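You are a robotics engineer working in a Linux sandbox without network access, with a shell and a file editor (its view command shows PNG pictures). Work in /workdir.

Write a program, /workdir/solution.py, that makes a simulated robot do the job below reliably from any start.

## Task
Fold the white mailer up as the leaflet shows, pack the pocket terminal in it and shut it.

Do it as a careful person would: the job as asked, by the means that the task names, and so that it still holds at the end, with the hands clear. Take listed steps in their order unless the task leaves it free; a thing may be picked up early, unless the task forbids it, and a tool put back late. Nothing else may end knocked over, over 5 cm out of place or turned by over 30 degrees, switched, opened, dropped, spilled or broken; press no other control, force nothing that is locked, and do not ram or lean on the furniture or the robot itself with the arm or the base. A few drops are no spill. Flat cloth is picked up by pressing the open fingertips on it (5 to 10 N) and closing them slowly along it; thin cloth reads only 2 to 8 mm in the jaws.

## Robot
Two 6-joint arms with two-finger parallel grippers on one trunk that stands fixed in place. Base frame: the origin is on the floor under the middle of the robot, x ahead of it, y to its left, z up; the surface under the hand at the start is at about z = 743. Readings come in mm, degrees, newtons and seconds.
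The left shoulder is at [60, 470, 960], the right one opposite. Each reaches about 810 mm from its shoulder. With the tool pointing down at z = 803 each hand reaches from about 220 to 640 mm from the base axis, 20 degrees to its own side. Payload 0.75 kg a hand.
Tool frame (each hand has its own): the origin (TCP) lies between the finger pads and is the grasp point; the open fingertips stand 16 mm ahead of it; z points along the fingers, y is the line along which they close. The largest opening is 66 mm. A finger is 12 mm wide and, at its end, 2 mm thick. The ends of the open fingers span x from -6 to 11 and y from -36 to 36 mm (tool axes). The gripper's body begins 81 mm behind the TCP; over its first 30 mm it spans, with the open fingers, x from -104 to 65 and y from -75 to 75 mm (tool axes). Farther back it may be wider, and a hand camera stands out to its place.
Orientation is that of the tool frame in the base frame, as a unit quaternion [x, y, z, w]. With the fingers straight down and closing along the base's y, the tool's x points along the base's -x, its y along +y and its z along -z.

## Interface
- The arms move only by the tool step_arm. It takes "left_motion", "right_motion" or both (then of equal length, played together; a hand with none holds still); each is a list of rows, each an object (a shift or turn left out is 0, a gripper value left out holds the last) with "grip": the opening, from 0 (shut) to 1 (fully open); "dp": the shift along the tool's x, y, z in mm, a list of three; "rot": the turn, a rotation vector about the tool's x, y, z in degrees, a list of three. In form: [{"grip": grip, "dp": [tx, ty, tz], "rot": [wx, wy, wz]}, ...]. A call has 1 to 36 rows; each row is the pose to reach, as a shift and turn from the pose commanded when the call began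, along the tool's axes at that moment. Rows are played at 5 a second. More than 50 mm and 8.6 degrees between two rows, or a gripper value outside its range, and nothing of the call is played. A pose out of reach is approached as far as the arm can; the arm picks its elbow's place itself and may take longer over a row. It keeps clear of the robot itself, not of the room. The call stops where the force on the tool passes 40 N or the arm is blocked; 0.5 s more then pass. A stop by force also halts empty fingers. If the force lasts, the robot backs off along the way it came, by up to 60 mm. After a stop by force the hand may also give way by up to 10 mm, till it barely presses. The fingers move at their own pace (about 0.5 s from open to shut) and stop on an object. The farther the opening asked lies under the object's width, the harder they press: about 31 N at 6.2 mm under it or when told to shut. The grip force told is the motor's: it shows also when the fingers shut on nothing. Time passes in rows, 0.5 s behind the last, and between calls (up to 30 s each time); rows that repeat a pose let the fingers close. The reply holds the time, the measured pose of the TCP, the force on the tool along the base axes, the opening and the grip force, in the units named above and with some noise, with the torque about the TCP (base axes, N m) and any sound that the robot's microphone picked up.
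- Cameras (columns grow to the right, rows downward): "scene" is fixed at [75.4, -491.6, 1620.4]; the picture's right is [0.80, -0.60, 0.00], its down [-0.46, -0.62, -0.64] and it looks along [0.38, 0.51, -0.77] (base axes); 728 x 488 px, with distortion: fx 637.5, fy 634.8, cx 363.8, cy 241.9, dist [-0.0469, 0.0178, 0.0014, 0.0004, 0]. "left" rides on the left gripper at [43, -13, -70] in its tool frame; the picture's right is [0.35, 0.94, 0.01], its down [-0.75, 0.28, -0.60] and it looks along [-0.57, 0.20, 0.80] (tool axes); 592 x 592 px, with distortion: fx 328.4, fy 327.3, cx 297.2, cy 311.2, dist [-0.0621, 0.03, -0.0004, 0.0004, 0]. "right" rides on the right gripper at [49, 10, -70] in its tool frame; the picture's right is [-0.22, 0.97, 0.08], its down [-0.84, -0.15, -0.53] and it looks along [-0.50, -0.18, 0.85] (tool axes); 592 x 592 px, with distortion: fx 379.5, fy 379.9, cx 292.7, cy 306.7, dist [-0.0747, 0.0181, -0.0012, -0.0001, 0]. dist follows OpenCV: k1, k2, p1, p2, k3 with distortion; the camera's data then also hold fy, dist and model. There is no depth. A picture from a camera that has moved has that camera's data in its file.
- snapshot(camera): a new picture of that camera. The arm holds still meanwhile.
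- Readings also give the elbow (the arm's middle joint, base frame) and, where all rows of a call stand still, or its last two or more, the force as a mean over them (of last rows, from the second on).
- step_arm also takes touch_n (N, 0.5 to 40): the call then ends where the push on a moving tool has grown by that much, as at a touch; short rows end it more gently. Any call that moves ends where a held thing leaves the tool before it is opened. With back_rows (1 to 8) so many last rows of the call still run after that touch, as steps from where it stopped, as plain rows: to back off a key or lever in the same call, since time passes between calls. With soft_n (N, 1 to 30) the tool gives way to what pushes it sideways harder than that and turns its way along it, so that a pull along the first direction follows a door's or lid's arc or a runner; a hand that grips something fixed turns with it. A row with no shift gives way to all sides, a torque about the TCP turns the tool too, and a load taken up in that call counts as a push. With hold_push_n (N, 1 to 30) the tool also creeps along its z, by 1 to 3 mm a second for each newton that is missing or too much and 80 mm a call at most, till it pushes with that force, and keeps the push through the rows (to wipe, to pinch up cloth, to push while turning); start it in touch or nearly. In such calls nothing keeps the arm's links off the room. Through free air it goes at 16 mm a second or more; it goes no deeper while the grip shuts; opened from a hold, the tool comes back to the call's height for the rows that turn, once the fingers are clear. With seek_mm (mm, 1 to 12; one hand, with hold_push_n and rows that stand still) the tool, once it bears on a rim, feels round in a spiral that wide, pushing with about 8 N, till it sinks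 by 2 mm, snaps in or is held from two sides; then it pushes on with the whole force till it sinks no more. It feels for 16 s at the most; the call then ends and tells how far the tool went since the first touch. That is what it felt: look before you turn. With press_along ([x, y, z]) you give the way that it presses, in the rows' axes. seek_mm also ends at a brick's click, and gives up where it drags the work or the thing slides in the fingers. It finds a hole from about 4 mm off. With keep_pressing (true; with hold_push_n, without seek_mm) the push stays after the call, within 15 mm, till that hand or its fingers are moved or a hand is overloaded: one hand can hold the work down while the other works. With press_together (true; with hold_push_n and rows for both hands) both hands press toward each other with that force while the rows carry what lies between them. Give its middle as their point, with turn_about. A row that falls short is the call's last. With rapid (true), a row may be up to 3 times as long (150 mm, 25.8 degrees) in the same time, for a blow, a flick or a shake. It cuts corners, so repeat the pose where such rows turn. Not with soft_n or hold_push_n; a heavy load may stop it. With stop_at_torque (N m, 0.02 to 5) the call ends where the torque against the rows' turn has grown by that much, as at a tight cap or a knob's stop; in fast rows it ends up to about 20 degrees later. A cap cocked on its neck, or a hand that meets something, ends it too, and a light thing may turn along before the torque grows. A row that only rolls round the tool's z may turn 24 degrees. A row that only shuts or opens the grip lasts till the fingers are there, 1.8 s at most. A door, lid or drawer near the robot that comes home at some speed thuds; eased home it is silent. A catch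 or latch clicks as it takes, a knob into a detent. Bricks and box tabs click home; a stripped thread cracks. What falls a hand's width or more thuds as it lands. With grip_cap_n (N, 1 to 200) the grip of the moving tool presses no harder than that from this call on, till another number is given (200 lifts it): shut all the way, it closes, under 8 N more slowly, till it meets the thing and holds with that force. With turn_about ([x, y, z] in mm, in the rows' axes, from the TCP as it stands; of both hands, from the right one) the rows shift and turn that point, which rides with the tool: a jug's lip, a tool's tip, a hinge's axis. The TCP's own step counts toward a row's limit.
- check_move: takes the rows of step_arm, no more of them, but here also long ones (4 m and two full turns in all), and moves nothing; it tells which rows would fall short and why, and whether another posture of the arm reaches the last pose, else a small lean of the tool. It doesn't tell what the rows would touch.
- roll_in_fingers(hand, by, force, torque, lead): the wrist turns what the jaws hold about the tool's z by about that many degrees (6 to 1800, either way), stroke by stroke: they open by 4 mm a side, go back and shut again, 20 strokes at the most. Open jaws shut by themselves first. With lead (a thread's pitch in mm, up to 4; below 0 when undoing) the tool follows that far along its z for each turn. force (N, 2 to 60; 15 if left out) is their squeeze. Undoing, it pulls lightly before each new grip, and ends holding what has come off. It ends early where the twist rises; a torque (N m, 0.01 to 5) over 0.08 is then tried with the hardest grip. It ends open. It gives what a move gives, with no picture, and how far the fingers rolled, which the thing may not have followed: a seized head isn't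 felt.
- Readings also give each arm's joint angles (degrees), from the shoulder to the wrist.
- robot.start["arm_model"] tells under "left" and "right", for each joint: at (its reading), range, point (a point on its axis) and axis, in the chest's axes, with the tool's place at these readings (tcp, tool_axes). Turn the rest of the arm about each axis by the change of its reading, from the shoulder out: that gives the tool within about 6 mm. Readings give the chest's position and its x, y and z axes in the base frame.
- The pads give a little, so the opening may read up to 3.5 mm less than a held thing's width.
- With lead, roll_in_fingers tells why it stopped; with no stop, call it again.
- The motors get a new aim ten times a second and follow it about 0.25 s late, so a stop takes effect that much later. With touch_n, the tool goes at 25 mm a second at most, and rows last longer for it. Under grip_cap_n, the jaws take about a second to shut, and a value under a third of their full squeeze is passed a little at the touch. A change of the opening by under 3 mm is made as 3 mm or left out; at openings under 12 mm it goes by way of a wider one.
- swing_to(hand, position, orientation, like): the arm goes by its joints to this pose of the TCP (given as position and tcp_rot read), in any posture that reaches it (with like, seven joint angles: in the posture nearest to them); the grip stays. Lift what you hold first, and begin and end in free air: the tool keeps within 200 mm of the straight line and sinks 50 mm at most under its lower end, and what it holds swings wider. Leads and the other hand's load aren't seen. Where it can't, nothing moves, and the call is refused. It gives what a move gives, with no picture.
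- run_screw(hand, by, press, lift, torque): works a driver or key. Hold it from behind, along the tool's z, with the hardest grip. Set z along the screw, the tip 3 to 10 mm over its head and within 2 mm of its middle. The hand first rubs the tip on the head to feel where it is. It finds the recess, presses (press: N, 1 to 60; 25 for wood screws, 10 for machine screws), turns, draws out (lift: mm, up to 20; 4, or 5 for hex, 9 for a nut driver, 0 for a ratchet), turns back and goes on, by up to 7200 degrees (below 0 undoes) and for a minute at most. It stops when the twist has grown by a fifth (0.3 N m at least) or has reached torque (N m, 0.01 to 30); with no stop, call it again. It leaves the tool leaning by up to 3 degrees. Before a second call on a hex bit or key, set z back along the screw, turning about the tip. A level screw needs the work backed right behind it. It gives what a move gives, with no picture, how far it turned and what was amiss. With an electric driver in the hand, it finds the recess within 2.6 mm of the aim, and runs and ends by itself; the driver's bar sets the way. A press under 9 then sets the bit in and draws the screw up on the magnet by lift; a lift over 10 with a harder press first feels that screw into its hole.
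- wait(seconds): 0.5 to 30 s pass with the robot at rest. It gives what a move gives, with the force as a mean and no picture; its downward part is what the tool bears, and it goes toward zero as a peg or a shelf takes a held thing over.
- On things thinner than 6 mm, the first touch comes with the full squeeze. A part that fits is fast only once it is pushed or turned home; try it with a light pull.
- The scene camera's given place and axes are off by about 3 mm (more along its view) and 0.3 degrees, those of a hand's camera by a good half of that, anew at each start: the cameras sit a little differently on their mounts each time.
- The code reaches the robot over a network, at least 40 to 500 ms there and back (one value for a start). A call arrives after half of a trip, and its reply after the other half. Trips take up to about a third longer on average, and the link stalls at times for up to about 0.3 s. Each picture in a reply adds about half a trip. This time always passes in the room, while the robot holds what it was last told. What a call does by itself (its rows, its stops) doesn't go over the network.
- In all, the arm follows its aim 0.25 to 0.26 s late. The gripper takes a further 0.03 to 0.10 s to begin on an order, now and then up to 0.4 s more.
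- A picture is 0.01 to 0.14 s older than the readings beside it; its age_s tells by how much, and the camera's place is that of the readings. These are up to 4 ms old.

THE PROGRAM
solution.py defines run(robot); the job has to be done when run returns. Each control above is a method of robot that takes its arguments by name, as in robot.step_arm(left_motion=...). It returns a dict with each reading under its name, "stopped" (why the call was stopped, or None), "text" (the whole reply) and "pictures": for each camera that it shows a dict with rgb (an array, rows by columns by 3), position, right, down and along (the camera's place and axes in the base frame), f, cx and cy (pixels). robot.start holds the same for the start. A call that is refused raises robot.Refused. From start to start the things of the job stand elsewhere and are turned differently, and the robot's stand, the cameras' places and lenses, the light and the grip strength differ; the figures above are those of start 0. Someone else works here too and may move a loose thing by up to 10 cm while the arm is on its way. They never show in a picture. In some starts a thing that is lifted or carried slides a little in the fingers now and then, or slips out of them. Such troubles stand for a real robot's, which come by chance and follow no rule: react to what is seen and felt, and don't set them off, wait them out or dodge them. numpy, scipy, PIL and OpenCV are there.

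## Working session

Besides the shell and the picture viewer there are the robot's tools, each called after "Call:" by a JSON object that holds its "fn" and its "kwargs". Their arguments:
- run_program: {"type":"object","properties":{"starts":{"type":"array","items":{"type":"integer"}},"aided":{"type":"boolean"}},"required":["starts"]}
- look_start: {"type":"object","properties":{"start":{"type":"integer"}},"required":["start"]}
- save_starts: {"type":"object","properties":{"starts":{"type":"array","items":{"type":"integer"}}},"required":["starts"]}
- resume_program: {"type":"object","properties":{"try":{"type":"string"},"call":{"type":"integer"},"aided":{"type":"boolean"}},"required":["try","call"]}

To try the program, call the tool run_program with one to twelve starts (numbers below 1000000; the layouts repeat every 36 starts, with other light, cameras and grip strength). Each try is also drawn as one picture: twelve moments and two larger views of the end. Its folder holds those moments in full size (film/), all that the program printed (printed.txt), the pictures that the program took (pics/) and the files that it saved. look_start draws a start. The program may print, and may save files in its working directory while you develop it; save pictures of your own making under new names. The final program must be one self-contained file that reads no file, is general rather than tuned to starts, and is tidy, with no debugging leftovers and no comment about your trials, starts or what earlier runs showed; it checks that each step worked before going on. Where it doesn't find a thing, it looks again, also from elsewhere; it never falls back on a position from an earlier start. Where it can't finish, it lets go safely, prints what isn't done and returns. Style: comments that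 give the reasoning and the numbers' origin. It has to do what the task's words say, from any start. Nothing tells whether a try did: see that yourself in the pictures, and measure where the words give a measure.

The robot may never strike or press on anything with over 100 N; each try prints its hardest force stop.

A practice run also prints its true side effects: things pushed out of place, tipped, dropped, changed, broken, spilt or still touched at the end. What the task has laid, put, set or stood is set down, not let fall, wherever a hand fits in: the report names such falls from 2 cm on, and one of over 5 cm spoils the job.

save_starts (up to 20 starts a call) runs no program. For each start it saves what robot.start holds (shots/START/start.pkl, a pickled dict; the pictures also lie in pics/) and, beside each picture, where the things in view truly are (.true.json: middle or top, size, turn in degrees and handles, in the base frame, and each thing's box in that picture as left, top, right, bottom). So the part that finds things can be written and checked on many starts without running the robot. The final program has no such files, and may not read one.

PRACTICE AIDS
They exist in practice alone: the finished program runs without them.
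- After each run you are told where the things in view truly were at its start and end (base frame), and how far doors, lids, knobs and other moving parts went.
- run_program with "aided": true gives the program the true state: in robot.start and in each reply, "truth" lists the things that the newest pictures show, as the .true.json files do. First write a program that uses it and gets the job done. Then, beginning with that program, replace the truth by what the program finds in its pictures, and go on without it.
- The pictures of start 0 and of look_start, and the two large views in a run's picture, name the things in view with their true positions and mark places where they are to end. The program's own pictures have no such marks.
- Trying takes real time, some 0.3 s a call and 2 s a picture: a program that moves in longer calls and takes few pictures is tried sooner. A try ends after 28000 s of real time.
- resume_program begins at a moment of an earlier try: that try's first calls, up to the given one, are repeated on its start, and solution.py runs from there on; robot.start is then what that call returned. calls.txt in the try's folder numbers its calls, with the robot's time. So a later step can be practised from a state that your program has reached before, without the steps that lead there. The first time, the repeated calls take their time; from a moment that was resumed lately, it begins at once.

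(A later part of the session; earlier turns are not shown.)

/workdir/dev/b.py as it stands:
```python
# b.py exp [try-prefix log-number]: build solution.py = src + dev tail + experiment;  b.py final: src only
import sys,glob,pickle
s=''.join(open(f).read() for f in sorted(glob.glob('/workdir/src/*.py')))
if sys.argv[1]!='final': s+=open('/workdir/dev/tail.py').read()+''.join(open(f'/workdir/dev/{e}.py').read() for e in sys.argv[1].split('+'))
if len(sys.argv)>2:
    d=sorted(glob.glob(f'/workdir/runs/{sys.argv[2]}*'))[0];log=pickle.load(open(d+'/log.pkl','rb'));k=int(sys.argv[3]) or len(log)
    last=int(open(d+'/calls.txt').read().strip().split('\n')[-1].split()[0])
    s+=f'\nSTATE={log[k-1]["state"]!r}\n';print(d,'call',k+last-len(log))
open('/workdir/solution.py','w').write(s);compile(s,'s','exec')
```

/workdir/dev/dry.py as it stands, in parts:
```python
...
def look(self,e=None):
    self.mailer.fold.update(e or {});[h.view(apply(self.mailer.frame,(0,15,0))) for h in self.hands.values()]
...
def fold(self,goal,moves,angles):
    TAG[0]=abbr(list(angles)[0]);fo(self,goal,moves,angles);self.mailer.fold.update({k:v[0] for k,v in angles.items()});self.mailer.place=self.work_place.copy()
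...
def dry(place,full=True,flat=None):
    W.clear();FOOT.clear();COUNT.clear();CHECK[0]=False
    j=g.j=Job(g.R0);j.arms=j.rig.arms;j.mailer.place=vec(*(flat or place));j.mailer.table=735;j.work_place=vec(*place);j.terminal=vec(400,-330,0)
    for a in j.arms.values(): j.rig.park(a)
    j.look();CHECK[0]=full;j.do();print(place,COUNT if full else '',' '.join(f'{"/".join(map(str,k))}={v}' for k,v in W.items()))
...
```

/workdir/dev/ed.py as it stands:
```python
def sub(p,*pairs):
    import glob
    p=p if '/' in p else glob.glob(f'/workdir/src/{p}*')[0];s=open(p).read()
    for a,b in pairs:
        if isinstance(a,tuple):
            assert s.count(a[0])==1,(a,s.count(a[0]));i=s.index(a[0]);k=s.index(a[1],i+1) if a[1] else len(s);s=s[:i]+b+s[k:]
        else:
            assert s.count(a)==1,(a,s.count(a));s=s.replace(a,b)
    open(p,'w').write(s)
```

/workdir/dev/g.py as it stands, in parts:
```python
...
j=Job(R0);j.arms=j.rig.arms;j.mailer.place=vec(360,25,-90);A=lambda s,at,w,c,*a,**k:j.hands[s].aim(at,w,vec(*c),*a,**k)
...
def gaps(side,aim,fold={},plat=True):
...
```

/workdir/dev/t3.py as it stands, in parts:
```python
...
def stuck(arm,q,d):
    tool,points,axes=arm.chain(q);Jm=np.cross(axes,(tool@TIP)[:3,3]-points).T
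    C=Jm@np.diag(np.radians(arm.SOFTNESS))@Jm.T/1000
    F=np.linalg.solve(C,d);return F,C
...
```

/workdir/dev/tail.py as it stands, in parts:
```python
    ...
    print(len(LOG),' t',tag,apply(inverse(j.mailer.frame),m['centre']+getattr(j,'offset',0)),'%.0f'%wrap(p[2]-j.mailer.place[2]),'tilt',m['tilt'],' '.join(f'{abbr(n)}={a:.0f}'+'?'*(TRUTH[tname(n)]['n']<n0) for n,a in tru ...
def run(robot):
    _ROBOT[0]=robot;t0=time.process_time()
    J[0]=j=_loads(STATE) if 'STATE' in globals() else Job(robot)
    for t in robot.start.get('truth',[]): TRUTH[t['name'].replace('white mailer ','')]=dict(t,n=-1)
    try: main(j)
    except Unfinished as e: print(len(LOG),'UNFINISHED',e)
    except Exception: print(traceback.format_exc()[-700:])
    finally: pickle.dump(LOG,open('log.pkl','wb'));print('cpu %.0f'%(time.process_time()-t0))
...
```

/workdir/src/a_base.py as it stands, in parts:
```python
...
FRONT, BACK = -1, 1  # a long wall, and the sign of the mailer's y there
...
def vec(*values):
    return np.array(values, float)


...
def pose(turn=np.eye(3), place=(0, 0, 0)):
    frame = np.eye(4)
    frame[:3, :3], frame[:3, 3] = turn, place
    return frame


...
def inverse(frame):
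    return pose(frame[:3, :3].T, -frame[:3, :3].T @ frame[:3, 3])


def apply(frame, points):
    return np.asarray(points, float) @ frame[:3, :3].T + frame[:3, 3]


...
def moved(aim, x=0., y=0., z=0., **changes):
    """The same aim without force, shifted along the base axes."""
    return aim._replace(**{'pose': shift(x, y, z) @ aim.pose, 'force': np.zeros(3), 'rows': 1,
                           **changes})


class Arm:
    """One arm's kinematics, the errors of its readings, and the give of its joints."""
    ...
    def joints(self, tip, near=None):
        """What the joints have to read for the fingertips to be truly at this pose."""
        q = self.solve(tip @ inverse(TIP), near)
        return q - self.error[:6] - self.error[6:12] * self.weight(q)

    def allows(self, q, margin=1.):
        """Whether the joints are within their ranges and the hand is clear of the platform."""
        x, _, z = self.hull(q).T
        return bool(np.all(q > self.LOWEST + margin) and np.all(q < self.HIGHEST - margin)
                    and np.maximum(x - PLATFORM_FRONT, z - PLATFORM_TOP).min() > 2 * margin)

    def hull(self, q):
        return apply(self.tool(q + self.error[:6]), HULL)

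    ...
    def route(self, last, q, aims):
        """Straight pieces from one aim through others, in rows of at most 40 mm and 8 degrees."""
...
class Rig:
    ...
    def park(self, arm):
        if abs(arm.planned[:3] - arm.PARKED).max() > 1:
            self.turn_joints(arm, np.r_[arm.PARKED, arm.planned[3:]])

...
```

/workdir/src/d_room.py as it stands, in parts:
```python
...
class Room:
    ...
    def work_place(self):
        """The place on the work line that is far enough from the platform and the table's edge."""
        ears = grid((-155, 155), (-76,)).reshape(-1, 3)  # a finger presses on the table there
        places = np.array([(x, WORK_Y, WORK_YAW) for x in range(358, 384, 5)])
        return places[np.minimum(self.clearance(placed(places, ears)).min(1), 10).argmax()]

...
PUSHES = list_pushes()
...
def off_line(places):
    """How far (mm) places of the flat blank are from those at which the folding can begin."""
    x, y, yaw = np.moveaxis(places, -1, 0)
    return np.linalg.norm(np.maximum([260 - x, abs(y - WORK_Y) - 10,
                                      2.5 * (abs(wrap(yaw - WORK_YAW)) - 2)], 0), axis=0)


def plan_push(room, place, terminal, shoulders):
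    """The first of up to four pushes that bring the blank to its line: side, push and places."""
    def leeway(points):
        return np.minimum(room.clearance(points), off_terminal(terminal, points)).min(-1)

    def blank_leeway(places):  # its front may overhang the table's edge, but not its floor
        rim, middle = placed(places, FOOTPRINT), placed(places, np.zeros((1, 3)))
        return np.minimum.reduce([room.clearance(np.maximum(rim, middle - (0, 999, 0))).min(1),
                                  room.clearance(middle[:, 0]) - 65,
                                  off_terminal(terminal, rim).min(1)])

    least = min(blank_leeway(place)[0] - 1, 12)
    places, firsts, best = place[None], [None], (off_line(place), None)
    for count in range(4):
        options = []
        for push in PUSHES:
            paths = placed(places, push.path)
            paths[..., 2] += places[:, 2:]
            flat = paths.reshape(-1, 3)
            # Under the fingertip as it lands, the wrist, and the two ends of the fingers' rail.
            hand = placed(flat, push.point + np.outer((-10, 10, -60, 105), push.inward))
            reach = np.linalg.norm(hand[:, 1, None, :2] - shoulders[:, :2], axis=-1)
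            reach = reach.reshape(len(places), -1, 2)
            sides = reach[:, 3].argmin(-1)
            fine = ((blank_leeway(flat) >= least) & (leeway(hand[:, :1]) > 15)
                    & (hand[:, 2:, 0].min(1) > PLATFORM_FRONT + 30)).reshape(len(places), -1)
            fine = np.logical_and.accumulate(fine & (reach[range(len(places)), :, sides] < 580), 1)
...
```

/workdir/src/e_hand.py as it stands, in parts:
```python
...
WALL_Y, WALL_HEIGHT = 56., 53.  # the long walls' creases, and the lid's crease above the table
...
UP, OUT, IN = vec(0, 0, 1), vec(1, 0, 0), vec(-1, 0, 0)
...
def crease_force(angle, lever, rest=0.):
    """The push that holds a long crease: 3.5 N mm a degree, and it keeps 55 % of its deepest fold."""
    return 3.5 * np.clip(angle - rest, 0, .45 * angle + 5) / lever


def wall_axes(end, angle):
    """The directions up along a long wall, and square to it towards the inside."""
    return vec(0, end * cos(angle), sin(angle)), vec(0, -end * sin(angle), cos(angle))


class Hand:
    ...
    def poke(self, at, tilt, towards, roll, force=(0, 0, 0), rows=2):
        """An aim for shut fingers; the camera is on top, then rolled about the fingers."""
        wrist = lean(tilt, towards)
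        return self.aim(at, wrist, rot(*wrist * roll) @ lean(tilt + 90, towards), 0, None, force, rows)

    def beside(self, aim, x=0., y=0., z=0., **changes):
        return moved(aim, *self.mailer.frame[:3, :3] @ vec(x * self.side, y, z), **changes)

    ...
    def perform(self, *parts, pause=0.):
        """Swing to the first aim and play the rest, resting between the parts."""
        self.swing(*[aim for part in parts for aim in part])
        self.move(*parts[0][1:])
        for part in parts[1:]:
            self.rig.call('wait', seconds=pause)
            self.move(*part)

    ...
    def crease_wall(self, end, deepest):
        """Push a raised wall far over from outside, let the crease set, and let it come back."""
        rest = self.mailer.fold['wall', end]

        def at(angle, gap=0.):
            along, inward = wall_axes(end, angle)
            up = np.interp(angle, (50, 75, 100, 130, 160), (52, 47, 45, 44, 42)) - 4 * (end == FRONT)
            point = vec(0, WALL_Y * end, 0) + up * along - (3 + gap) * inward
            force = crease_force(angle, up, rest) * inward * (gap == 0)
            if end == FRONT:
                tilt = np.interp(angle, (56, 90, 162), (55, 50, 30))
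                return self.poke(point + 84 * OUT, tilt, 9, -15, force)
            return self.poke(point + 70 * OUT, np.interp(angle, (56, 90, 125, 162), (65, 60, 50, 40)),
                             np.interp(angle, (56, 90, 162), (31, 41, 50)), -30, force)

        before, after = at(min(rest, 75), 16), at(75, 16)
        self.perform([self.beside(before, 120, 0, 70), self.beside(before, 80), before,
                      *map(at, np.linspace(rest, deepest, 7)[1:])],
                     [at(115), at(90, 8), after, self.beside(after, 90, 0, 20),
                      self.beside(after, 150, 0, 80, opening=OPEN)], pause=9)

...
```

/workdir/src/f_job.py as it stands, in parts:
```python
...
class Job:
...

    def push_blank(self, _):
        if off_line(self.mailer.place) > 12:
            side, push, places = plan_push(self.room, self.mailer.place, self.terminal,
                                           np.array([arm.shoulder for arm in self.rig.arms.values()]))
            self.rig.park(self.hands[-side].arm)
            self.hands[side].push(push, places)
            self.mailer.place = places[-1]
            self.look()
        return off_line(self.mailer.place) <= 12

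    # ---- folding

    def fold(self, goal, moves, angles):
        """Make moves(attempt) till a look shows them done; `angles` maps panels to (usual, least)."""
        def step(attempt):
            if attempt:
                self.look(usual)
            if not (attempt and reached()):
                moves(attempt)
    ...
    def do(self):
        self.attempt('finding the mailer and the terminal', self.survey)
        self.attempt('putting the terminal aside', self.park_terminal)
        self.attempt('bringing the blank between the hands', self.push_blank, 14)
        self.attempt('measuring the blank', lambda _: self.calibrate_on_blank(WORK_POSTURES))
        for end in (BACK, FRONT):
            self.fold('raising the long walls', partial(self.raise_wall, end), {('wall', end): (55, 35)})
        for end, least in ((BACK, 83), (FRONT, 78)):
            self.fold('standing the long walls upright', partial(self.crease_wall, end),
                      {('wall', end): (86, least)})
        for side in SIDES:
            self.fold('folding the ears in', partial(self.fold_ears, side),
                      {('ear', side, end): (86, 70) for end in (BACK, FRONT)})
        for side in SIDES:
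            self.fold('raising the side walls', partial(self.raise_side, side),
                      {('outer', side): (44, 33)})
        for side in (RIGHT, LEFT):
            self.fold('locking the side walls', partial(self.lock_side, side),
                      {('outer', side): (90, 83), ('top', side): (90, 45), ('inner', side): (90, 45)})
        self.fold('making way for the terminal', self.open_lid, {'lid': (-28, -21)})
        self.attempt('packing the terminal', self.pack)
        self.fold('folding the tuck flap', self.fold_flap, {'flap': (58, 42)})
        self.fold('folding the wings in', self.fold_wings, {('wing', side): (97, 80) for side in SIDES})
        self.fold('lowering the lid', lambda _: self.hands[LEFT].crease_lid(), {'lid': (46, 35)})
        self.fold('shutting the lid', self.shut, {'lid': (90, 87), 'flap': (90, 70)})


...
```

```bash
cd /workdir/dev && cat > e1.py <<'E'
from ed import sub
sub('a',("-1.4 * stuck[2]","-1.5 * stuck[2]"))
E
python e1.py; cat > t5.py <<'E'
from dry import *
for p in [(354.6,56.5,-87.8),(365,55,-88),(350,55,-88),(380,55,-88),(395,55,-88),(365,45,-88),(365,35,-88),(365,65,-88),(365,75,-88),(365,55,-93),(365,55,-83),(365,55,-78)]: dry(p,False)
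E
python t5.py
```

```text
(354.6, 56.5, -87.8)  FAIL/crease_wall/FW=l
(365, 55, -88)  
(350, 55, -88)  FAIL/crease_wall/FW=l
(380, 55, -88)  
(395, 55, -88)  FAIL/crease_wall/BW=l
(365, 45, -88)  
(365, 35, -88)  
(365, 65, -88)  
(365, 75, -88)  
(365, 55, -93)  FAIL/crease_wall/BW=l
(365, 55, -83)  FAIL/crease_wall/FW=l
(365, 55, -78)  FAIL/crease_wall/FW=l bend_lid_back/-1/sing=9
```

```bash
cd /workdir/dev && cat g.py | cut -c1-260
```

```text
# offline clearance checks on the real source
from s import *
from scipy.spatial import ConvexHull
from scipy.optimize import nnls
import itertools
exec('def tname'+open('/workdir/dev/tail.py').read().split('def tname')[1].split('def true_folds')[0])
def bx(x,y,z): return np.array(list(itertools.product(x,y,z)),float)
_H={}
def hand_parts(side,op):
    if (side,op) in _H: return _H[side,op]
    w=op/2;P={}
    for s in(1,-1):
        P['t%+d'%s]=np.vstack([bx((-2,8),(w,w+2.5),(16,)),bx((-7,11.6),(w,w+9),(4,))])*[1,s,1]
        P['f%+d'%s]=np.vstack([bx((-7,11.6),(w,w+9),(4,)),bx((-21,22),(w,w+28),(-30,)),bx((-28,28),(w+2,w+31),(-42,-52))])*[1,s,1]
        P['c%+d'%s]=bx((-21,21),(w+5,w+30),(-52,-72))*[1,s,1]
    P['rail']=bx((-21,21),(-79,79),(-71,-98));P['cam']=bx((20,65),(-30,5),(-68,-95))*[1,-side,1]
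    P['motor']=bx((-38,30),(-35,35),(-86,-140));P['d405']=bx((-112,-35),(-23,23),(-95,-140));P['wrist']=bx((-32,32),(-36,36),(-140,-225))
    _H[side,op]={k:(v-TIP[:3,3],np.unique(np.round(ConvexHull(v-TIP[:3,3]).equations,5),axis=0)) for k,v in P.items()};return _H[side,op]
class R0:
    start=start(0)
j=Job(R0);j.arms=j.rig.arms;j.mailer.place=vec(360,25,-90);A=lambda s,at,w,c,*a,**k:j.hands[s].aim(at,w,vec(*c),*a,**k)
AB={abbr(n):n for n in NAMES[1:]}
_F,_FP=sample_faces(8);PTS=np.r_[_F,EDGE];PP=np.r_[_FP,EDGE_PANEL]
def hd(A,B):
    if np.linalg.norm(np.maximum(0,np.maximum(A.min(0)-B.max(0),B.min(0)-A.max(0))))>40: return 40.
    M=np.vstack([np.hstack([A.T,-B.T]),1e4*np.r_[np.ones(len(A)),np.zeros(len(B))],1e4*np.r_[np.zeros(len(A)),np.ones(len(B))]])
    return nnls(M,vec(0,0,0,1e4,1e4),maxiter=2000)[1]
def world(side,aim):
    W={k:apply(aim.pose,v[0]) for k,v in hand_parts(side,aim.opening).items()};a=j.arms[side];q=a.joints(aim.pose)
    W['fore']=bx((-30,30),(-45,45),(0,300))@(rot(z=q[0])@rot(y=q[1]+q[2])).T+a.chain(q)[1][2];return W,q
def gaps(side,aim,fold={},plat=True):
    m=j.mailer;fr=m.panel_frames({AB.get(k,k):v for k,v in fold.items()});P=apply(inverse(aim.pose)@m.frame,folded(fr,PTS,PP));G={}
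    for k,(v,E) in hand_parts(side,aim.opening).items():
        d=(P@E[:,:3].T+E[:,3]).max(1);o=np.full(len(NAMES),99.);np.minimum.at(o,PP,d)
        for i,n in enumerate(NAMES): G[k,'B' if i==0 else abbr(n)]=o[i]
        G[k,'table']=apply(aim.pose,v)[:,2].min()-m.table
    if plat:
        for k,v in world(side,aim)[0].items(): G[k,'plat']=hd(v,bx((-200,175),(-605,605),(813,833)))
    return G
def ck(l=None,r=None,tag='',lim=10,**fold):
    o=[str(tag)]
    for s,a in((-1,l),(1,r)):
        if a: q=j.arms[s].joints(a.pose);o+=['LR'[s>0]+str(np.round(q).astype(int))+'!'*(not j.arms[s].allows(q))]+[f'{k}/{n}={d:.0f}' for (k,n),d in gaps(s,a,fold).items() if d<(lim if k[0] not in'tf' else 2)]
    if l and r:
        for k,v in world(-1,l)[0].items():
            for n,w in world(1,r)[0].items():
                d=hd(v,w)
                if d<25: o.append(f'l.{k}/r.{n}={d:.0f}')
    print(*o)
def render(l=None,r=None,views=((0,90),(90,0),(0,0),(-40,30)),sc=.8,W=400,**fold):
    m=j.mailer;fr=m.panel_frames({AB.get(k,k):v for k,v in fold.items()});ims=[]
    S=[((255,255,255),[apply(fr[i],[(x,y,z) for z in(0,1.6) for x,y in p.outline]) for i,p in enumerate(PANELS.values())])]
    for s,a,c in((-1,l,(255,140,80)),(1,r,(80,140,255))):
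        if a: S.append((c,[apply(inverse(m.frame),v) for v in world(s,a)[0].values()]))
    for az,el in views:
        R=(rot(z=az)@rot(-el)).T;im=np.full((W,W,3),60,np.uint8);Z=np.full((W,W),1e9);uu,vv=np.meshgrid((np.arange(W)-W/2)/sc,(W/2-np.arange(W))/sc)
        for col,P in S:
            for v in P:
                Y=(v-[0,30,80])@R.T;H=ConvexHull(Y)
                for s,e in zip(H.simplices,H.equations):
                    if e[1]<-1e-3:
                        k=np.zeros((W,W),np.uint8);cv2.fillConvexPoly(k,(Y[s][:,[0,2]]*[sc,-sc]+W/2).astype(np.int32),1);k=k>0
                        z=np.clip(-(e[0]*uu+e[2]*vv+e[3])/e[1],Y[s,1].min(),Y[s,1].max());k&=z<Z;Z[k]=z[k];im[k]=vec(*col)*(.45+.55*abs(e[:3]@vec(.3,-.8,.5)))
        ims.append(im)
    return np.hstack(ims)
def scan(side,at,fold,op=0,lns=range(0,80,10),azs=range(-90,100,15),cas=range(-180,180,30),skip=(),n=6,finger=None):
    res=[]
    for ln in lns:
      for az in azs:
        for ca in cas:
          w=lean(ln,az);c=rot(*(w*ca))@lean(ln+90,az)
          h=A(side,at,w,c,op,finger);q=j.arms[side].joints(h.pose)
          if not j.arms[side].allows(q): continue
          G=gaps(side,h,fold,plat=False);G={k:v*(1 if k[0][0] in 'tf' else .4) for k,v in G.items() if not(k[0][0] in 'tf' and k[1] in skip)};k=min(G,key=G.get)
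          res.append((round(G[k],1),ln,az,ca,k,np.round(q)))
    for r in sorted(res,key=lambda r:-r[0])[:n]: print('   ',*r)
def best(side,steps,op=0,lns=range(0,70,10),azs=range(-60,50,15),cas=range(-180,180,30),skip=(),n=6,finger=None,sing=18):
    res=[]
    for ln in lns:
      for az in azs:
        for ca in cas:
          w=lean(ln,az);c=rot(*(w*ca))@lean(ln+90,az);H=[A(side,at,w,c,op,finger) for at,_ in steps]
          Q=np.array([j.arms[side].joints(h.pose) for h in H])
          if j.arms[side].posture(H) is None or Q[:,4].min()<sing: continue
          G={k+(i,):v*(1 if k[0][0] in 'tf' else .5) for i,(h,(_,fold)) in enumerate(zip(H,steps)) for k,v in gaps(side,h,fold).items() if not(k[0][0] in 'tf' and k[1] in skip)};k=min(G,key=G.get)
          res.append((round(G[k],1),ln,az,ca,k,np.round(Q[0]),np.round(Q[-1])))
    for r in sorted(res,key=lambda r:-r[0])[:n]: print('   ',*r)
```

```bash
cd /workdir/dev && cat > t6.py <<'E'
from g import *
h=j.hands[-1];a=h.arm;j.mailer.table=732
def at(end,angle,x,dt,tow,roll,gap=0):
    along,inward=wall_axes(end,angle);up=np.interp(angle,(50,75,100,130,160),(52,47,45,44,42))-4*(end==FRONT)
    p=vec(0,WALL_Y*end,0)+up*along-(3+gap)*inward
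    if end==FRONT: return h.poke(p+x*OUT,np.interp(angle,(56,90,162),(55,50,30))+dt,tow,roll)
    return h.poke(p+x*OUT,np.interp(angle,(56,90,125,162),(65,60,50,40))+dt,np.interp(angle,(56,90,162),(31,41,50))+tow,roll)
def info(end,*P):
    out=[]
    for ang,gap in((47,16),(70,0),(90,0),(120,0),(148,0)):
        A_=at(end,ang,*P,gap);q=a.joints(A_.pose);x,_,z=a.hull(q).T
        G=gaps(-1,A_,{('wall',end):ang,('wall',-end):86 if end==FRONT else 55});G={k:v for k,v in G.items() if k[0][0]!='t'};k=min(G,key=G.get)
        out.append('q3 %3.0f q5 %3.0f q6 %4.0f pl %3.0f %s/%s %.0f'%(q[2],q[4],q[5],np.maximum(x-175,z-833).min(),*k,G[k]))
    print(P,' | '.join(out))
j.mailer.place=vec(355,55,-88)
for P in((84,0,9,-15),(84,0,15,-25),(84,-8,9,-25),(84,-8,15,-35),(84,0,15,-50),(84,0,12,-80)): info(FRONT,*P)
j.mailer.place=vec(380,45,-92)
for P in((70,0,0,-30),(70,0,-6,-30),(80,0,-8,-30),(80,0,-12,-30),(80,4,-8,-30),(80,0,-8,-50),(80,0,-8,-10)): info(BACK,*P)
E
python t6.py
```

```text
(84, 0, 9, -15) q3 137 q5  51 q6  154 pl   3 f+1/LFE -10 | q3 133 q5  47 q6  144 pl  31 f+1/LFE -2 | q3 130 q5  44 q6  137 pl  46 f+1/LFE -2 | q3 124 q5  36 q6  121 pl  65 f+1/LFE -4 | q3 119 q5  31 q6  105 pl  78 rail/LLW -2
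(84, 0, 15, -25) q3 133 q5  51 q6  140 pl  11 f+1/LFE -9 | q3 129 q5  49 q6  130 pl  39 f-1/LFE -2 | q3 126 q5  46 q6  124 pl  53 f+1/LFE -2 | q3 121 q5  40 q6  109 pl  72 f+1/LFE -4 | q3 117 q5  35 q6   95 pl  83 rail/LLW -7
(84, -8, 9, -25) q3 136 q5  40 q6  135 pl   2 f+1/LFE -8 | q3 131 q5  38 q6  122 pl  31 f+1/LFE -1 | q3 128 q5  35 q6  113 pl  45 f+1/LFE -3 | q3 122 q5  31 q6   92 pl  64 f+1/LFE -2 | q3 116 q5  29 q6   73 pl  77 rail/LLW -1
(84, -8, 15, -35) q3 133 q5  42 q6  121 pl  11 f+1/LFE -9 | q3 128 q5  41 q6  109 pl  39 f+1/LFE -1 | q3 125 q5  39 q6  101 pl  53 f+1/LFE -3 | q3 119 q5  35 q6   83 pl  71 f+1/LFE -3 | q3 114 q5  33 q6   67 pl  82 rail/LLW -4
(84, 0, 15, -50) q3 133 q5  51 q6  115 pl  21 f+1/LFE -12 | q3 129 q5  49 q6  105 pl  49 f+1/LFE -2 | q3 126 q5  46 q6   99 pl  63 f+1/LFE -4 | q3 121 q5  40 q6   84 pl  81 f+1/LFE -3 | q3 116 q5  35 q6   70 pl  91 d405/L -10
(84, 0, 12, -80) q3 135 q5  51 q6   88 pl  22 f+1/LFE -11 | q3 131 q5  48 q6   77 pl  50 f+1/LFE -6 | q3 128 q5  45 q6   70 pl  65 f+1/LFE -7 | q3 122 q5  38 q6   55 pl  84 d405/LLW -12 | q3 118 q5  33 q6   40 pl  96 d405/LLW -21
(70, 0, 0, -30) q3  45 q5  89 q6   90 pl 283 f-1/LLW -11 | q3  56 q5  88 q6   94 pl 254 f-1/LLW -8 | q3  56 q5  90 q6   95 pl 238 f-1/L 2 | q3  64 q5  84 q6   97 pl 215 f-1/L 6 | q3  69 q5  78 q6   98 pl 200 f-1/BW 8
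(70, 0, -6, -30) q3  56 q5  82 q6   94 pl 275 f-1/LLW -11 | q3  65 q5  82 q6   96 pl 251 f-1/LLW -12 | q3  64 q5  84 q6   96 pl 237 f-1/LLW -0 | q3  71 q5  78 q6   97 pl 214 f-1/BW 4 | q3  75 q5  73 q6   96 pl 198 f-1/BW 8
(80, 0, -8, -30) q3  60 q5  80 q6   96 pl 272 f-1/LLW -12 | q3  69 q5  80 q6   98 pl 248 f-1/LLW -14 | q3  68 q5  82 q6   98 pl 237 f-1/LBE -0 | q3  75 q5  76 q6   98 pl 214 f-1/LBE 3 | q3  78 q5  71 q6   97 pl 198 f-1/LBE 6
(80, 0, -12, -30) q3  66 q5  76 q6   97 pl 265 f-1/LLW -13 | q3  74 q5  76 q6   99 pl 241 f-1/LLW -13 | q3  73 q5  78 q6   99 pl 233 f-1/LLW -2 | q3  79 q5  73 q6   98 pl 211 f-1/LBE 1 | q3  81 q5  68 q6   96 pl 195 f-1/LBE 6
(80, 4, -8, -30) q3  59 q5  83 q6   97 pl 274 f-1/LLW -12 | q3  67 q5  83 q6   99 pl 249 f-1/LLW -12 | q3  67 q5  85 q6   99 pl 238 f-1/LBE -1 | q3  73 q5  79 q6   99 pl 214 f-1/LBE 3 | q3  77 q5  74 q6   99 pl 199 f-1/LBE 6
(80, 0, -8, -50) q3  60 q5  80 q6   75 pl 276 f-1/LLW -12 | q3  68 q5  80 q6   78 pl 250 f-1/LLW -13 | q3  68 q5  82 q6   78 pl 239 f-1/LLW -2 | q3  74 q5  77 q6   78 pl 215 f-1/LLW 4 | q3  78 q5  71 q6   77 pl 197 f-1/LBE 7
(80, 0, -8, -10) q3  61 q5  80 q6  116 pl 273 f-1/LLW -13 | q3  69 q5  80 q6  118 pl 248 f-1/LLW -13 | q3  69 q5  82 q6  118 pl 237 f-1/LLW -1 | q3  75 q5  76 q6  118 pl 213 f-1/LBE 4 | q3  78 q5  71 q6  117 pl 195 f-1/LBE 7
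```

```bash
cd /workdir/dev && cat > t5.py <<'E'
from dry import *
po=Arm.posture
def posture(self,aims,margin=3.):
    q=po(self,aims,margin)
    if q is None and len(aims)>3:
        for r,qq in self.route(aims[0],self.joints(aims[0].pose),aims):
            if not self.allows(qq,margin): print('  bad',apply(inverse(g.j.mailer.frame),r.pose[:3,3]),qq)
    return q
Arm.posture=posture
for p in [(395,55,-88),(365,55,-93)]: dry(p,False)
E
python t5.py
```

```text
  bad [-70.  100.8  30.9] [-18.   68.1  53.4 -63.2  85.7  93. ]
  bad [ -0. -45.  95.] [ 61.2  70.7  11.2  -0.   98.1 -30.8]
  bad [  0.  -22.5  90. ] [ 59.4  71.3  11.2  -0.   97.5 -32.6]
  bad [ 0.  0. 85.] [ 57.6  71.9  11.2  -0.   96.9 -34.4]
  bad [-0.   0.  50.3] [ 57.6  75.   11.2  -0.   93.8 -34.4]
  bad [-0.   0.  15.6] [ 57.6  78.2  11.2  -0.   90.6 -34.4]
  bad [346.2 -17.6  34.2] [  28.5   23.6  115.3   -0.    41.1 -174.5]
  bad [333.3 -20.6  41. ] [  30.4   23.   114.4   -0.    42.5 -180.3]
  bad [320.4 -23.7  47.8] [  32.3   22.6  113.4   -0.    44.  -186.1]
  bad [307.5 -26.7  54.5] [  34.1   22.2  112.2   -0.    45.6 -191.9]
  bad [294.6 -29.8  61.2] [  35.9   22.   110.9   -0.    47.2 -197.8]
  bad [281.6 -32.8  68. ] [  37.7   21.8  109.4   -0.    48.8 -203.7]
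  bad [268.7 -35.9  74.8] [  39.4   21.8  107.8   -0.    50.4 -209.6]
  bad [255.8 -38.9  81.5] [  41.1   21.8  106.1   -0.    52.1 -215.6]
  bad [242.9 -42.   88.2] [  42.7   22.   104.2   -0.    53.9 -221.7]
  bad [230. -45.  95.] [  44.3   22.2  102.1   -0.    55.6 -227.7]
  bad [191.7 -45.   95. ] [  47.9   26.5   94.9   -0.    58.6 -224.1]
  bad [153.3 -45.   95. ] [  51.2   31.1   86.7   -0.    62.1 -220.8]
  bad [115. -45.  95.] [  54.    36.4   77.2   -0.    66.4 -218. ]
  bad [ 76.7 -45.   95. ] [  56.6   42.6   65.7   -0.    71.6 -215.4]
  bad [ 38.3 -45.   95. ] [  58.8   50.5   50.9   -0.    78.6 -213.2]
  bad [ -0. -45.  95.] [  60.9   64.2   24.2   -0.    91.6 -211.1]
  bad [  0.  -22.5  90. ] [  59.    71.2   11.2   -0.    97.6 -213. ]
  bad [-0.  0. 85.] [  57.3   71.8   11.2   -0.    97.  -214.7]
  bad [-0.   0.  50.3] [  57.3   75.    11.2   -0.    93.8 -214.7]
  bad [-0.   0.  15.6] [  57.3   78.2   11.2   -0.    90.6 -214.7]
  bad [ -0. -45.  95.] [ 60.9  64.2  24.2   0.   91.6 148.9]
  bad [  0.  -22.5  90. ] [ 59.   71.2  11.2   0.   97.6 147. ]
  bad [-0.  0. 85.] [ 57.3  71.8  11.2   0.   97.  145.3]
  bad [-0.   0.  50.3] [ 57.3  75.   11.2   0.   93.8 145.3]
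  bad [-0.   0.  15.6] [ 57.3  78.2  11.2   0.   90.6 145.3]
  bad [ -0. -45.  95.] [ 61.2  70.7  11.2   0.   98.1 -30.8]
  bad [  0.  -22.5  90. ] [ 59.4  71.3  11.2   0.   97.5 -32.6]
  bad [-0.  0. 85.] [ 57.6  71.9  11.2   0.   96.9 -34.4]
  bad [-0.   0.  50.3] [ 57.6  75.   11.2   0.   93.8 -34.4]
  bad [-0.   0.  15.6] [ 57.6  78.2  11.2   0.   90.6 -34.4]
  bad [ 38.3 -45.   95. ] [ 62.   71.6  11.2  -7.9 110.1 -31.9]
  bad [  0. -45.  95.] [ 63.7  72.   11.2  -7.5 109.9 -30.1]
  bad [ -0.  -22.5  90. ] [ 62.   72.5  11.2  -7.9 109.2 -31.8]
  bad [-0.  0. 85.] [ 60.3  73.   11.2  -8.2 108.4 -33.4]
  bad [ 0.   0.  50.3] [ 60.3  76.   11.2  -8.1 105.5 -33. ]
  bad [ 0.   0.  15.6] [ 60.3  78.9  11.2  -8.  102.6 -32.6]
  bad [333.3 -20.6  41. ] [  30.3   17.3  127.5    0.2   20.2 -180.5]
  bad [320.4 -23.7  47.8] [  31.2   16.7  126.4    4.9   22.1 -191.4]
  bad [307.5 -26.7  54.5] [  32.1   16.2  125.1    8.7   24.3 -201.4]
  bad [294.6 -29.8  61.2] [  33.    16.   123.5   11.6   26.9 -210.4]
  bad [281.6 -32.8  68. ] [  33.9   15.9  121.6   13.9   29.8 -218.7]
  bad [268.7 -35.9  74.8] [  34.9   16.1  119.5   15.5   32.9 -226.3]
  bad [255.8 -38.9  81.5] [  35.9   16.5  117.    16.7   36.2 -233.4]
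  bad [242.9 -42.   88.2] [  36.9   17.1  114.3   17.4   39.6 -240. ]
  bad [230. -45.  95.] [  38.    17.9  111.4   17.8   43.2 -246.2]
  bad [191.7 -45.   95. ] [  42.4   21.4  105.5   16.3   44.4 -240.4]
  bad [153.3 -45.   95. ] [  46.3   25.3   98.7   14.8   46.3 -235.1]
  bad [115. -45.  95.] [  49.8   29.7   91.    13.4   48.8 -230.2]
  bad [ 76.7 -45.   95. ] [  52.8   34.7   82.1   12.    52.1 -225.7]
  bad [ 38.3 -45.   95. ] [  55.5   40.3   71.7   10.7   56.3 -221.6]
  bad [ -0. -45.  95.] [  57.9   47.2   58.8    9.5   61.8 -217.7]
  bad [  0.  -22.5  90. ] [  56.    50.9   52.8    9.7   64.5 -219.3]
  bad [-0.  0. 85.] [  54.1   55.2   45.3    9.9   67.9 -220.7]
  bad [-0.   0.  50.3] [  54.1   57.7   47.2   10.2   63.5 -221.5]
  bad [-0.   0.  15.6] [  54.1   60.9   47.7   10.6   59.9 -222.3]
(395, 55, -88)  FAIL/crease_wall/BW=l
  bad [-70.  100.8  30.9] [-20.1  67.4  55.1 -61.7  87.5  94.9]
  bad [  0.  -22.5  90. ] [ 61.9  68.8  15.9  -0.   95.3 -25.1]
  bad [ 0.  0. 85.] [ 60.   71.7  11.2  -0.   97.1 -27. ]
  bad [ 0.   0.  50.3] [ 60.   74.9  11.2  -0.   93.9 -27. ]
  bad [ 0.   0.  15.6] [ 60.   78.2  11.2  -0.   90.6 -27. ]
  bad [341.   27.8  36.1] [  30.2   22.   117.8   -0.    40.2 -173.5]
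  bad [327.1  18.7  43.5] [  32.8   20.9  117.6   -0.    41.5 -178.9]
  bad [313.3   9.6  50.8] [  35.3   20.   117.1   -0.    42.9 -184.2]
  bad [299.4   0.5  58.2] [  37.9   19.2  116.5   -0.    44.3 -189.6]
  bad [285.5  -8.6  65.5] [  40.4   18.6  115.6   -0.    45.8 -195. ]
  bad [271.6 -17.7  72.9] [  42.8   18.1  114.5   -0.    47.4 -200.4]
  bad [257.8 -26.8  80.3] [  45.3   17.7  113.2   -0.    49.1 -205.9]
  bad [243.9 -35.9  87.6] [  47.6   17.5  111.7   -0.    50.8 -211.5]
  bad [230. -45.  95.] [  49.9   17.5  110.    -0.    52.5 -217.1]
  bad [191.7 -45.   95. ] [  53.1   22.2  102.1   -0.    55.6 -213.9]
  bad [153.3 -45.   95. ] [  55.8   27.4   93.4   -0.    59.3 -211.2]
  bad [115. -45.  95.] [  58.2   33.    83.5   -0.    63.6 -208.8]
  bad [ 76.7 -45.   95. ] [  60.3   39.3   71.9   -0.    68.8 -206.7]
  bad [ 38.3 -45.   95. ] [  62.1   47.    57.6   -0.    75.4 -204.9]
  bad [  0. -45.  95.] [  63.6   58.1   36.2   -0.    85.7 -203.4]
  bad [  0.  -22.5  90. ] [  61.6   63.1   27.2   -0.    89.7 -205.4]
  bad [ 0.  0. 85.] [  59.7   71.6   11.2   -0.    97.1 -207.3]
  bad [ 0.   0.  50.3] [  59.7   74.9   11.2   -0.    93.9 -207.3]
  bad [ 0.   0.  15.6] [  59.7   74.4   18.8   -0.    86.8 -207.3]
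  bad [ 0.  0. 85.] [ 59.7  71.6  11.2   0.   97.1 152.7]
  bad [ 0.   0.  50.3] [ 59.7  74.9  11.2   0.   93.9 152.7]
  bad [ 0.   0.  15.6] [ 59.7  74.4  18.8   0.   86.8 152.7]
  bad [  0.  -22.5  90. ] [ 61.9  68.8  15.9   0.   95.3 -25.1]
  bad [ 0.  0. 85.] [ 60.   71.7  11.2   0.   97.1 -27. ]
  bad [ 0.   0.  50.3] [ 60.   74.9  11.2   0.   93.9 -27. ]
  bad [ 0.   0.  15.6] [ 60.   78.2  11.2   0.   90.6 -27. ]
  bad [ 38.3 -45.   95. ] [ 64.5  71.5  11.2  -6.1 111.1 -24. ]
  bad [  0. -45.  95.] [ 65.8  71.9  11.2  -5.7 110.8 -22.6]
  bad [  0.  -22.5  90. ] [ 64.   72.4  11.2  -6.2 110.1 -24.5]
  bad [ 0.  0. 85.] [ 62.2  72.9  11.2  -6.6 109.4 -26.3]
  bad [ 0.   0.  50.3] [ 62.2  75.9  11.2  -6.5 106.4 -25.9]
  bad [ 0.   0.  15.6] [ 62.2  78.9  11.2  -6.4 103.4 -25.6]
  bad [327.1  18.7  43.5] [  33.    15.3  130.4   -1.1   19.4 -177.7]
  bad [313.3   9.6  50.8] [  34.6   14.1  129.9    3.6   21.  -188.2]
  bad [299.4   0.5  58.2] [  36.2   13.2  129.1    7.4   23.1 -197.8]
  bad [285.5  -8.6  65.5] [  37.7   12.5  128.1   10.5   25.5 -206.6]
  bad [271.6 -17.7  72.9] [  39.3   12.1  126.6   12.9   28.1 -214.6]
  bad [257.8 -26.8  80.3] [  41.    11.9  124.9   14.6   31.1 -222. ]
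  bad [243.9 -35.9  87.6] [  42.6   11.9  122.8   15.9   34.2 -228.8]
  bad [230. -45.  95.] [  44.3   12.2  120.4   16.8   37.4 -235.2]
  bad [191.7 -45.   95. ] [  48.3   16.4  113.7   14.9   39.  -229.4]
  bad [153.3 -45.   95. ] [  51.7   21.   106.2   13.1   41.2 -224.3]
  bad [115. -45.  95.] [  54.7   25.8   97.9   11.5   44.1 -219.7]
  bad [ 76.7 -45.   95. ] [  57.2   31.1   88.6   10.    47.7 -215.8]
  bad [ 38.3 -45.   95. ] [  59.4   37.    77.9    8.8   52.1 -212.2]
  bad [  0. -45.  95.] [  61.3   43.9   65.1    7.6   57.7 -209.1]
  bad [  0.  -22.5  90. ] [  59.1   46.5   61.     8.1   59.4 -211.2]
  bad [ 0.  0. 85.] [  57.1   49.5   56.3    8.5   61.4 -213.1]
  bad [ 0.   0.  50.3] [  57.1   52.3   57.8    8.8   57.1 -213.9]
  bad [ 0.   0.  15.6] [  57.1   55.7   58.3    9.3   53.3 -214.6]
(365, 55, -93)  FAIL/crease_wall/BW=l
```

```bash
cd /workdir/dev && cat > e1.py <<'E'
from ed import sub
sub('e',(('''        rest = self.mailer.fold['wall', end]

''','''        self.perform([self.beside(before, 120'''),'''        rest = self.mailer.fold['wall', end]
        # By the wall's angle: the fingertips' x and height on the wall, and the hand's lean, azimuth
        # and roll. The platform bounds these at the front, the arm's reach at the back.
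        table = np.array({FRONT: ((50, 84, 48, 55, 15, -45), (90, 84, 42, 50, 11, -25),
                                  (125, 84, 40, 40, 9, -15), (160, 84, 38, 30, 7, -15)),
                          BACK: ((50, 70, 52, 65, 24, -30), (90, 70, 46, 60, 37, -30),
                                 (125, 70, 44, 50, 45, -30), (160, 70, 42, 40, 50, -30))}[end])

        def at(angle, gap=0.):
            along, inward = wall_axes(end, angle)
            x, up, *posture = (np.interp(angle, table[:, 0], column) for column in table.T[1:])
            return self.poke(vec(x, WALL_Y * end, 0) + up * along - (3 + gap) * inward, *posture,
                             crease_force(angle, up, rest) * inward * (gap == 0))

        before, after = at(min(rest, 75), 13), at(75, 16)
'''))
sub('d',("def plan_push(room, place, terminal, shoulders):","def plan_push(room, place, terminal, shoulders, failed):"),
 ("        for push in PUSHES:\n","        for push in PUSHES:\n            if count == 0 and any(push is other for other in failed):\n                continue\n"))
sub('f',(("    def push_blank(self, _):","    # ---- folding"),'''    def push_blank(self, failed, _):
        """Make one push; `failed` lists the pushes that went wrong since the blank last moved."""
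        if failed:
            self.look()
        before = self.mailer.place
        if off_line(before) > 12:
            shoulders = np.array([arm.shoulder for arm in self.rig.arms.values()])
            side, push, places = plan_push(self.room, before, self.terminal, shoulders, failed)
            failed.append(push)
            self.rig.park(self.hands[-side].arm)
            self.hands[side].push(push, places)
            self.mailer.place = places[-1]
            self.look()
            if abs(self.mailer.place - before).max() > 5:
                failed.clear()
        return off_line(self.mailer.place) <= 12

'''),("self.push_blank, 14)","partial(self.push_blank, []), 14)"))
sub('d',("range(358, 384, 5)","range(362, 388, 5)"))
sub('/workdir/dev/tail.py',("def run(robot):\n    _ROBOT","""_print=print
def print(*a):
    import re
    _print(re.sub(r'stopped in row (\\d+).*limit at (\\d+) N.*',r'row \\1 \\2N',' '.join(map(str,a))))
def run(robot):
    _ROBOT"""))
E
python e1.py; cat > t5.py <<'E'
from dry import *
for p in [(345,55,-88),(335,55,-88),(400,55,-88),(410,55,-88),(365,35,-88),(365,75,-88),(365,55,-97),(385,45,-93),(365,55,-80),(355,55,-83)]: dry(p,False)
E
python t5.py; python b.py x
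```

```text
(345, 55, -88)  
(335, 55, -88)  FAIL/raise_wall/FW=r FAIL/crease_wall/FW=l
(400, 55, -88)  
(410, 55, -88)  FAIL/crease_lid/L=l
(365, 35, -88)  
(365, 75, -88)  
(365, 55, -97)  
(385, 45, -93)  FAIL/crease_wall/BW=l FAIL/crease_lid/L=l
(365, 55, -80)  FAIL/crease_wall/FW=l
(355, 55, -83)  FAIL/crease_wall/FW=l
```

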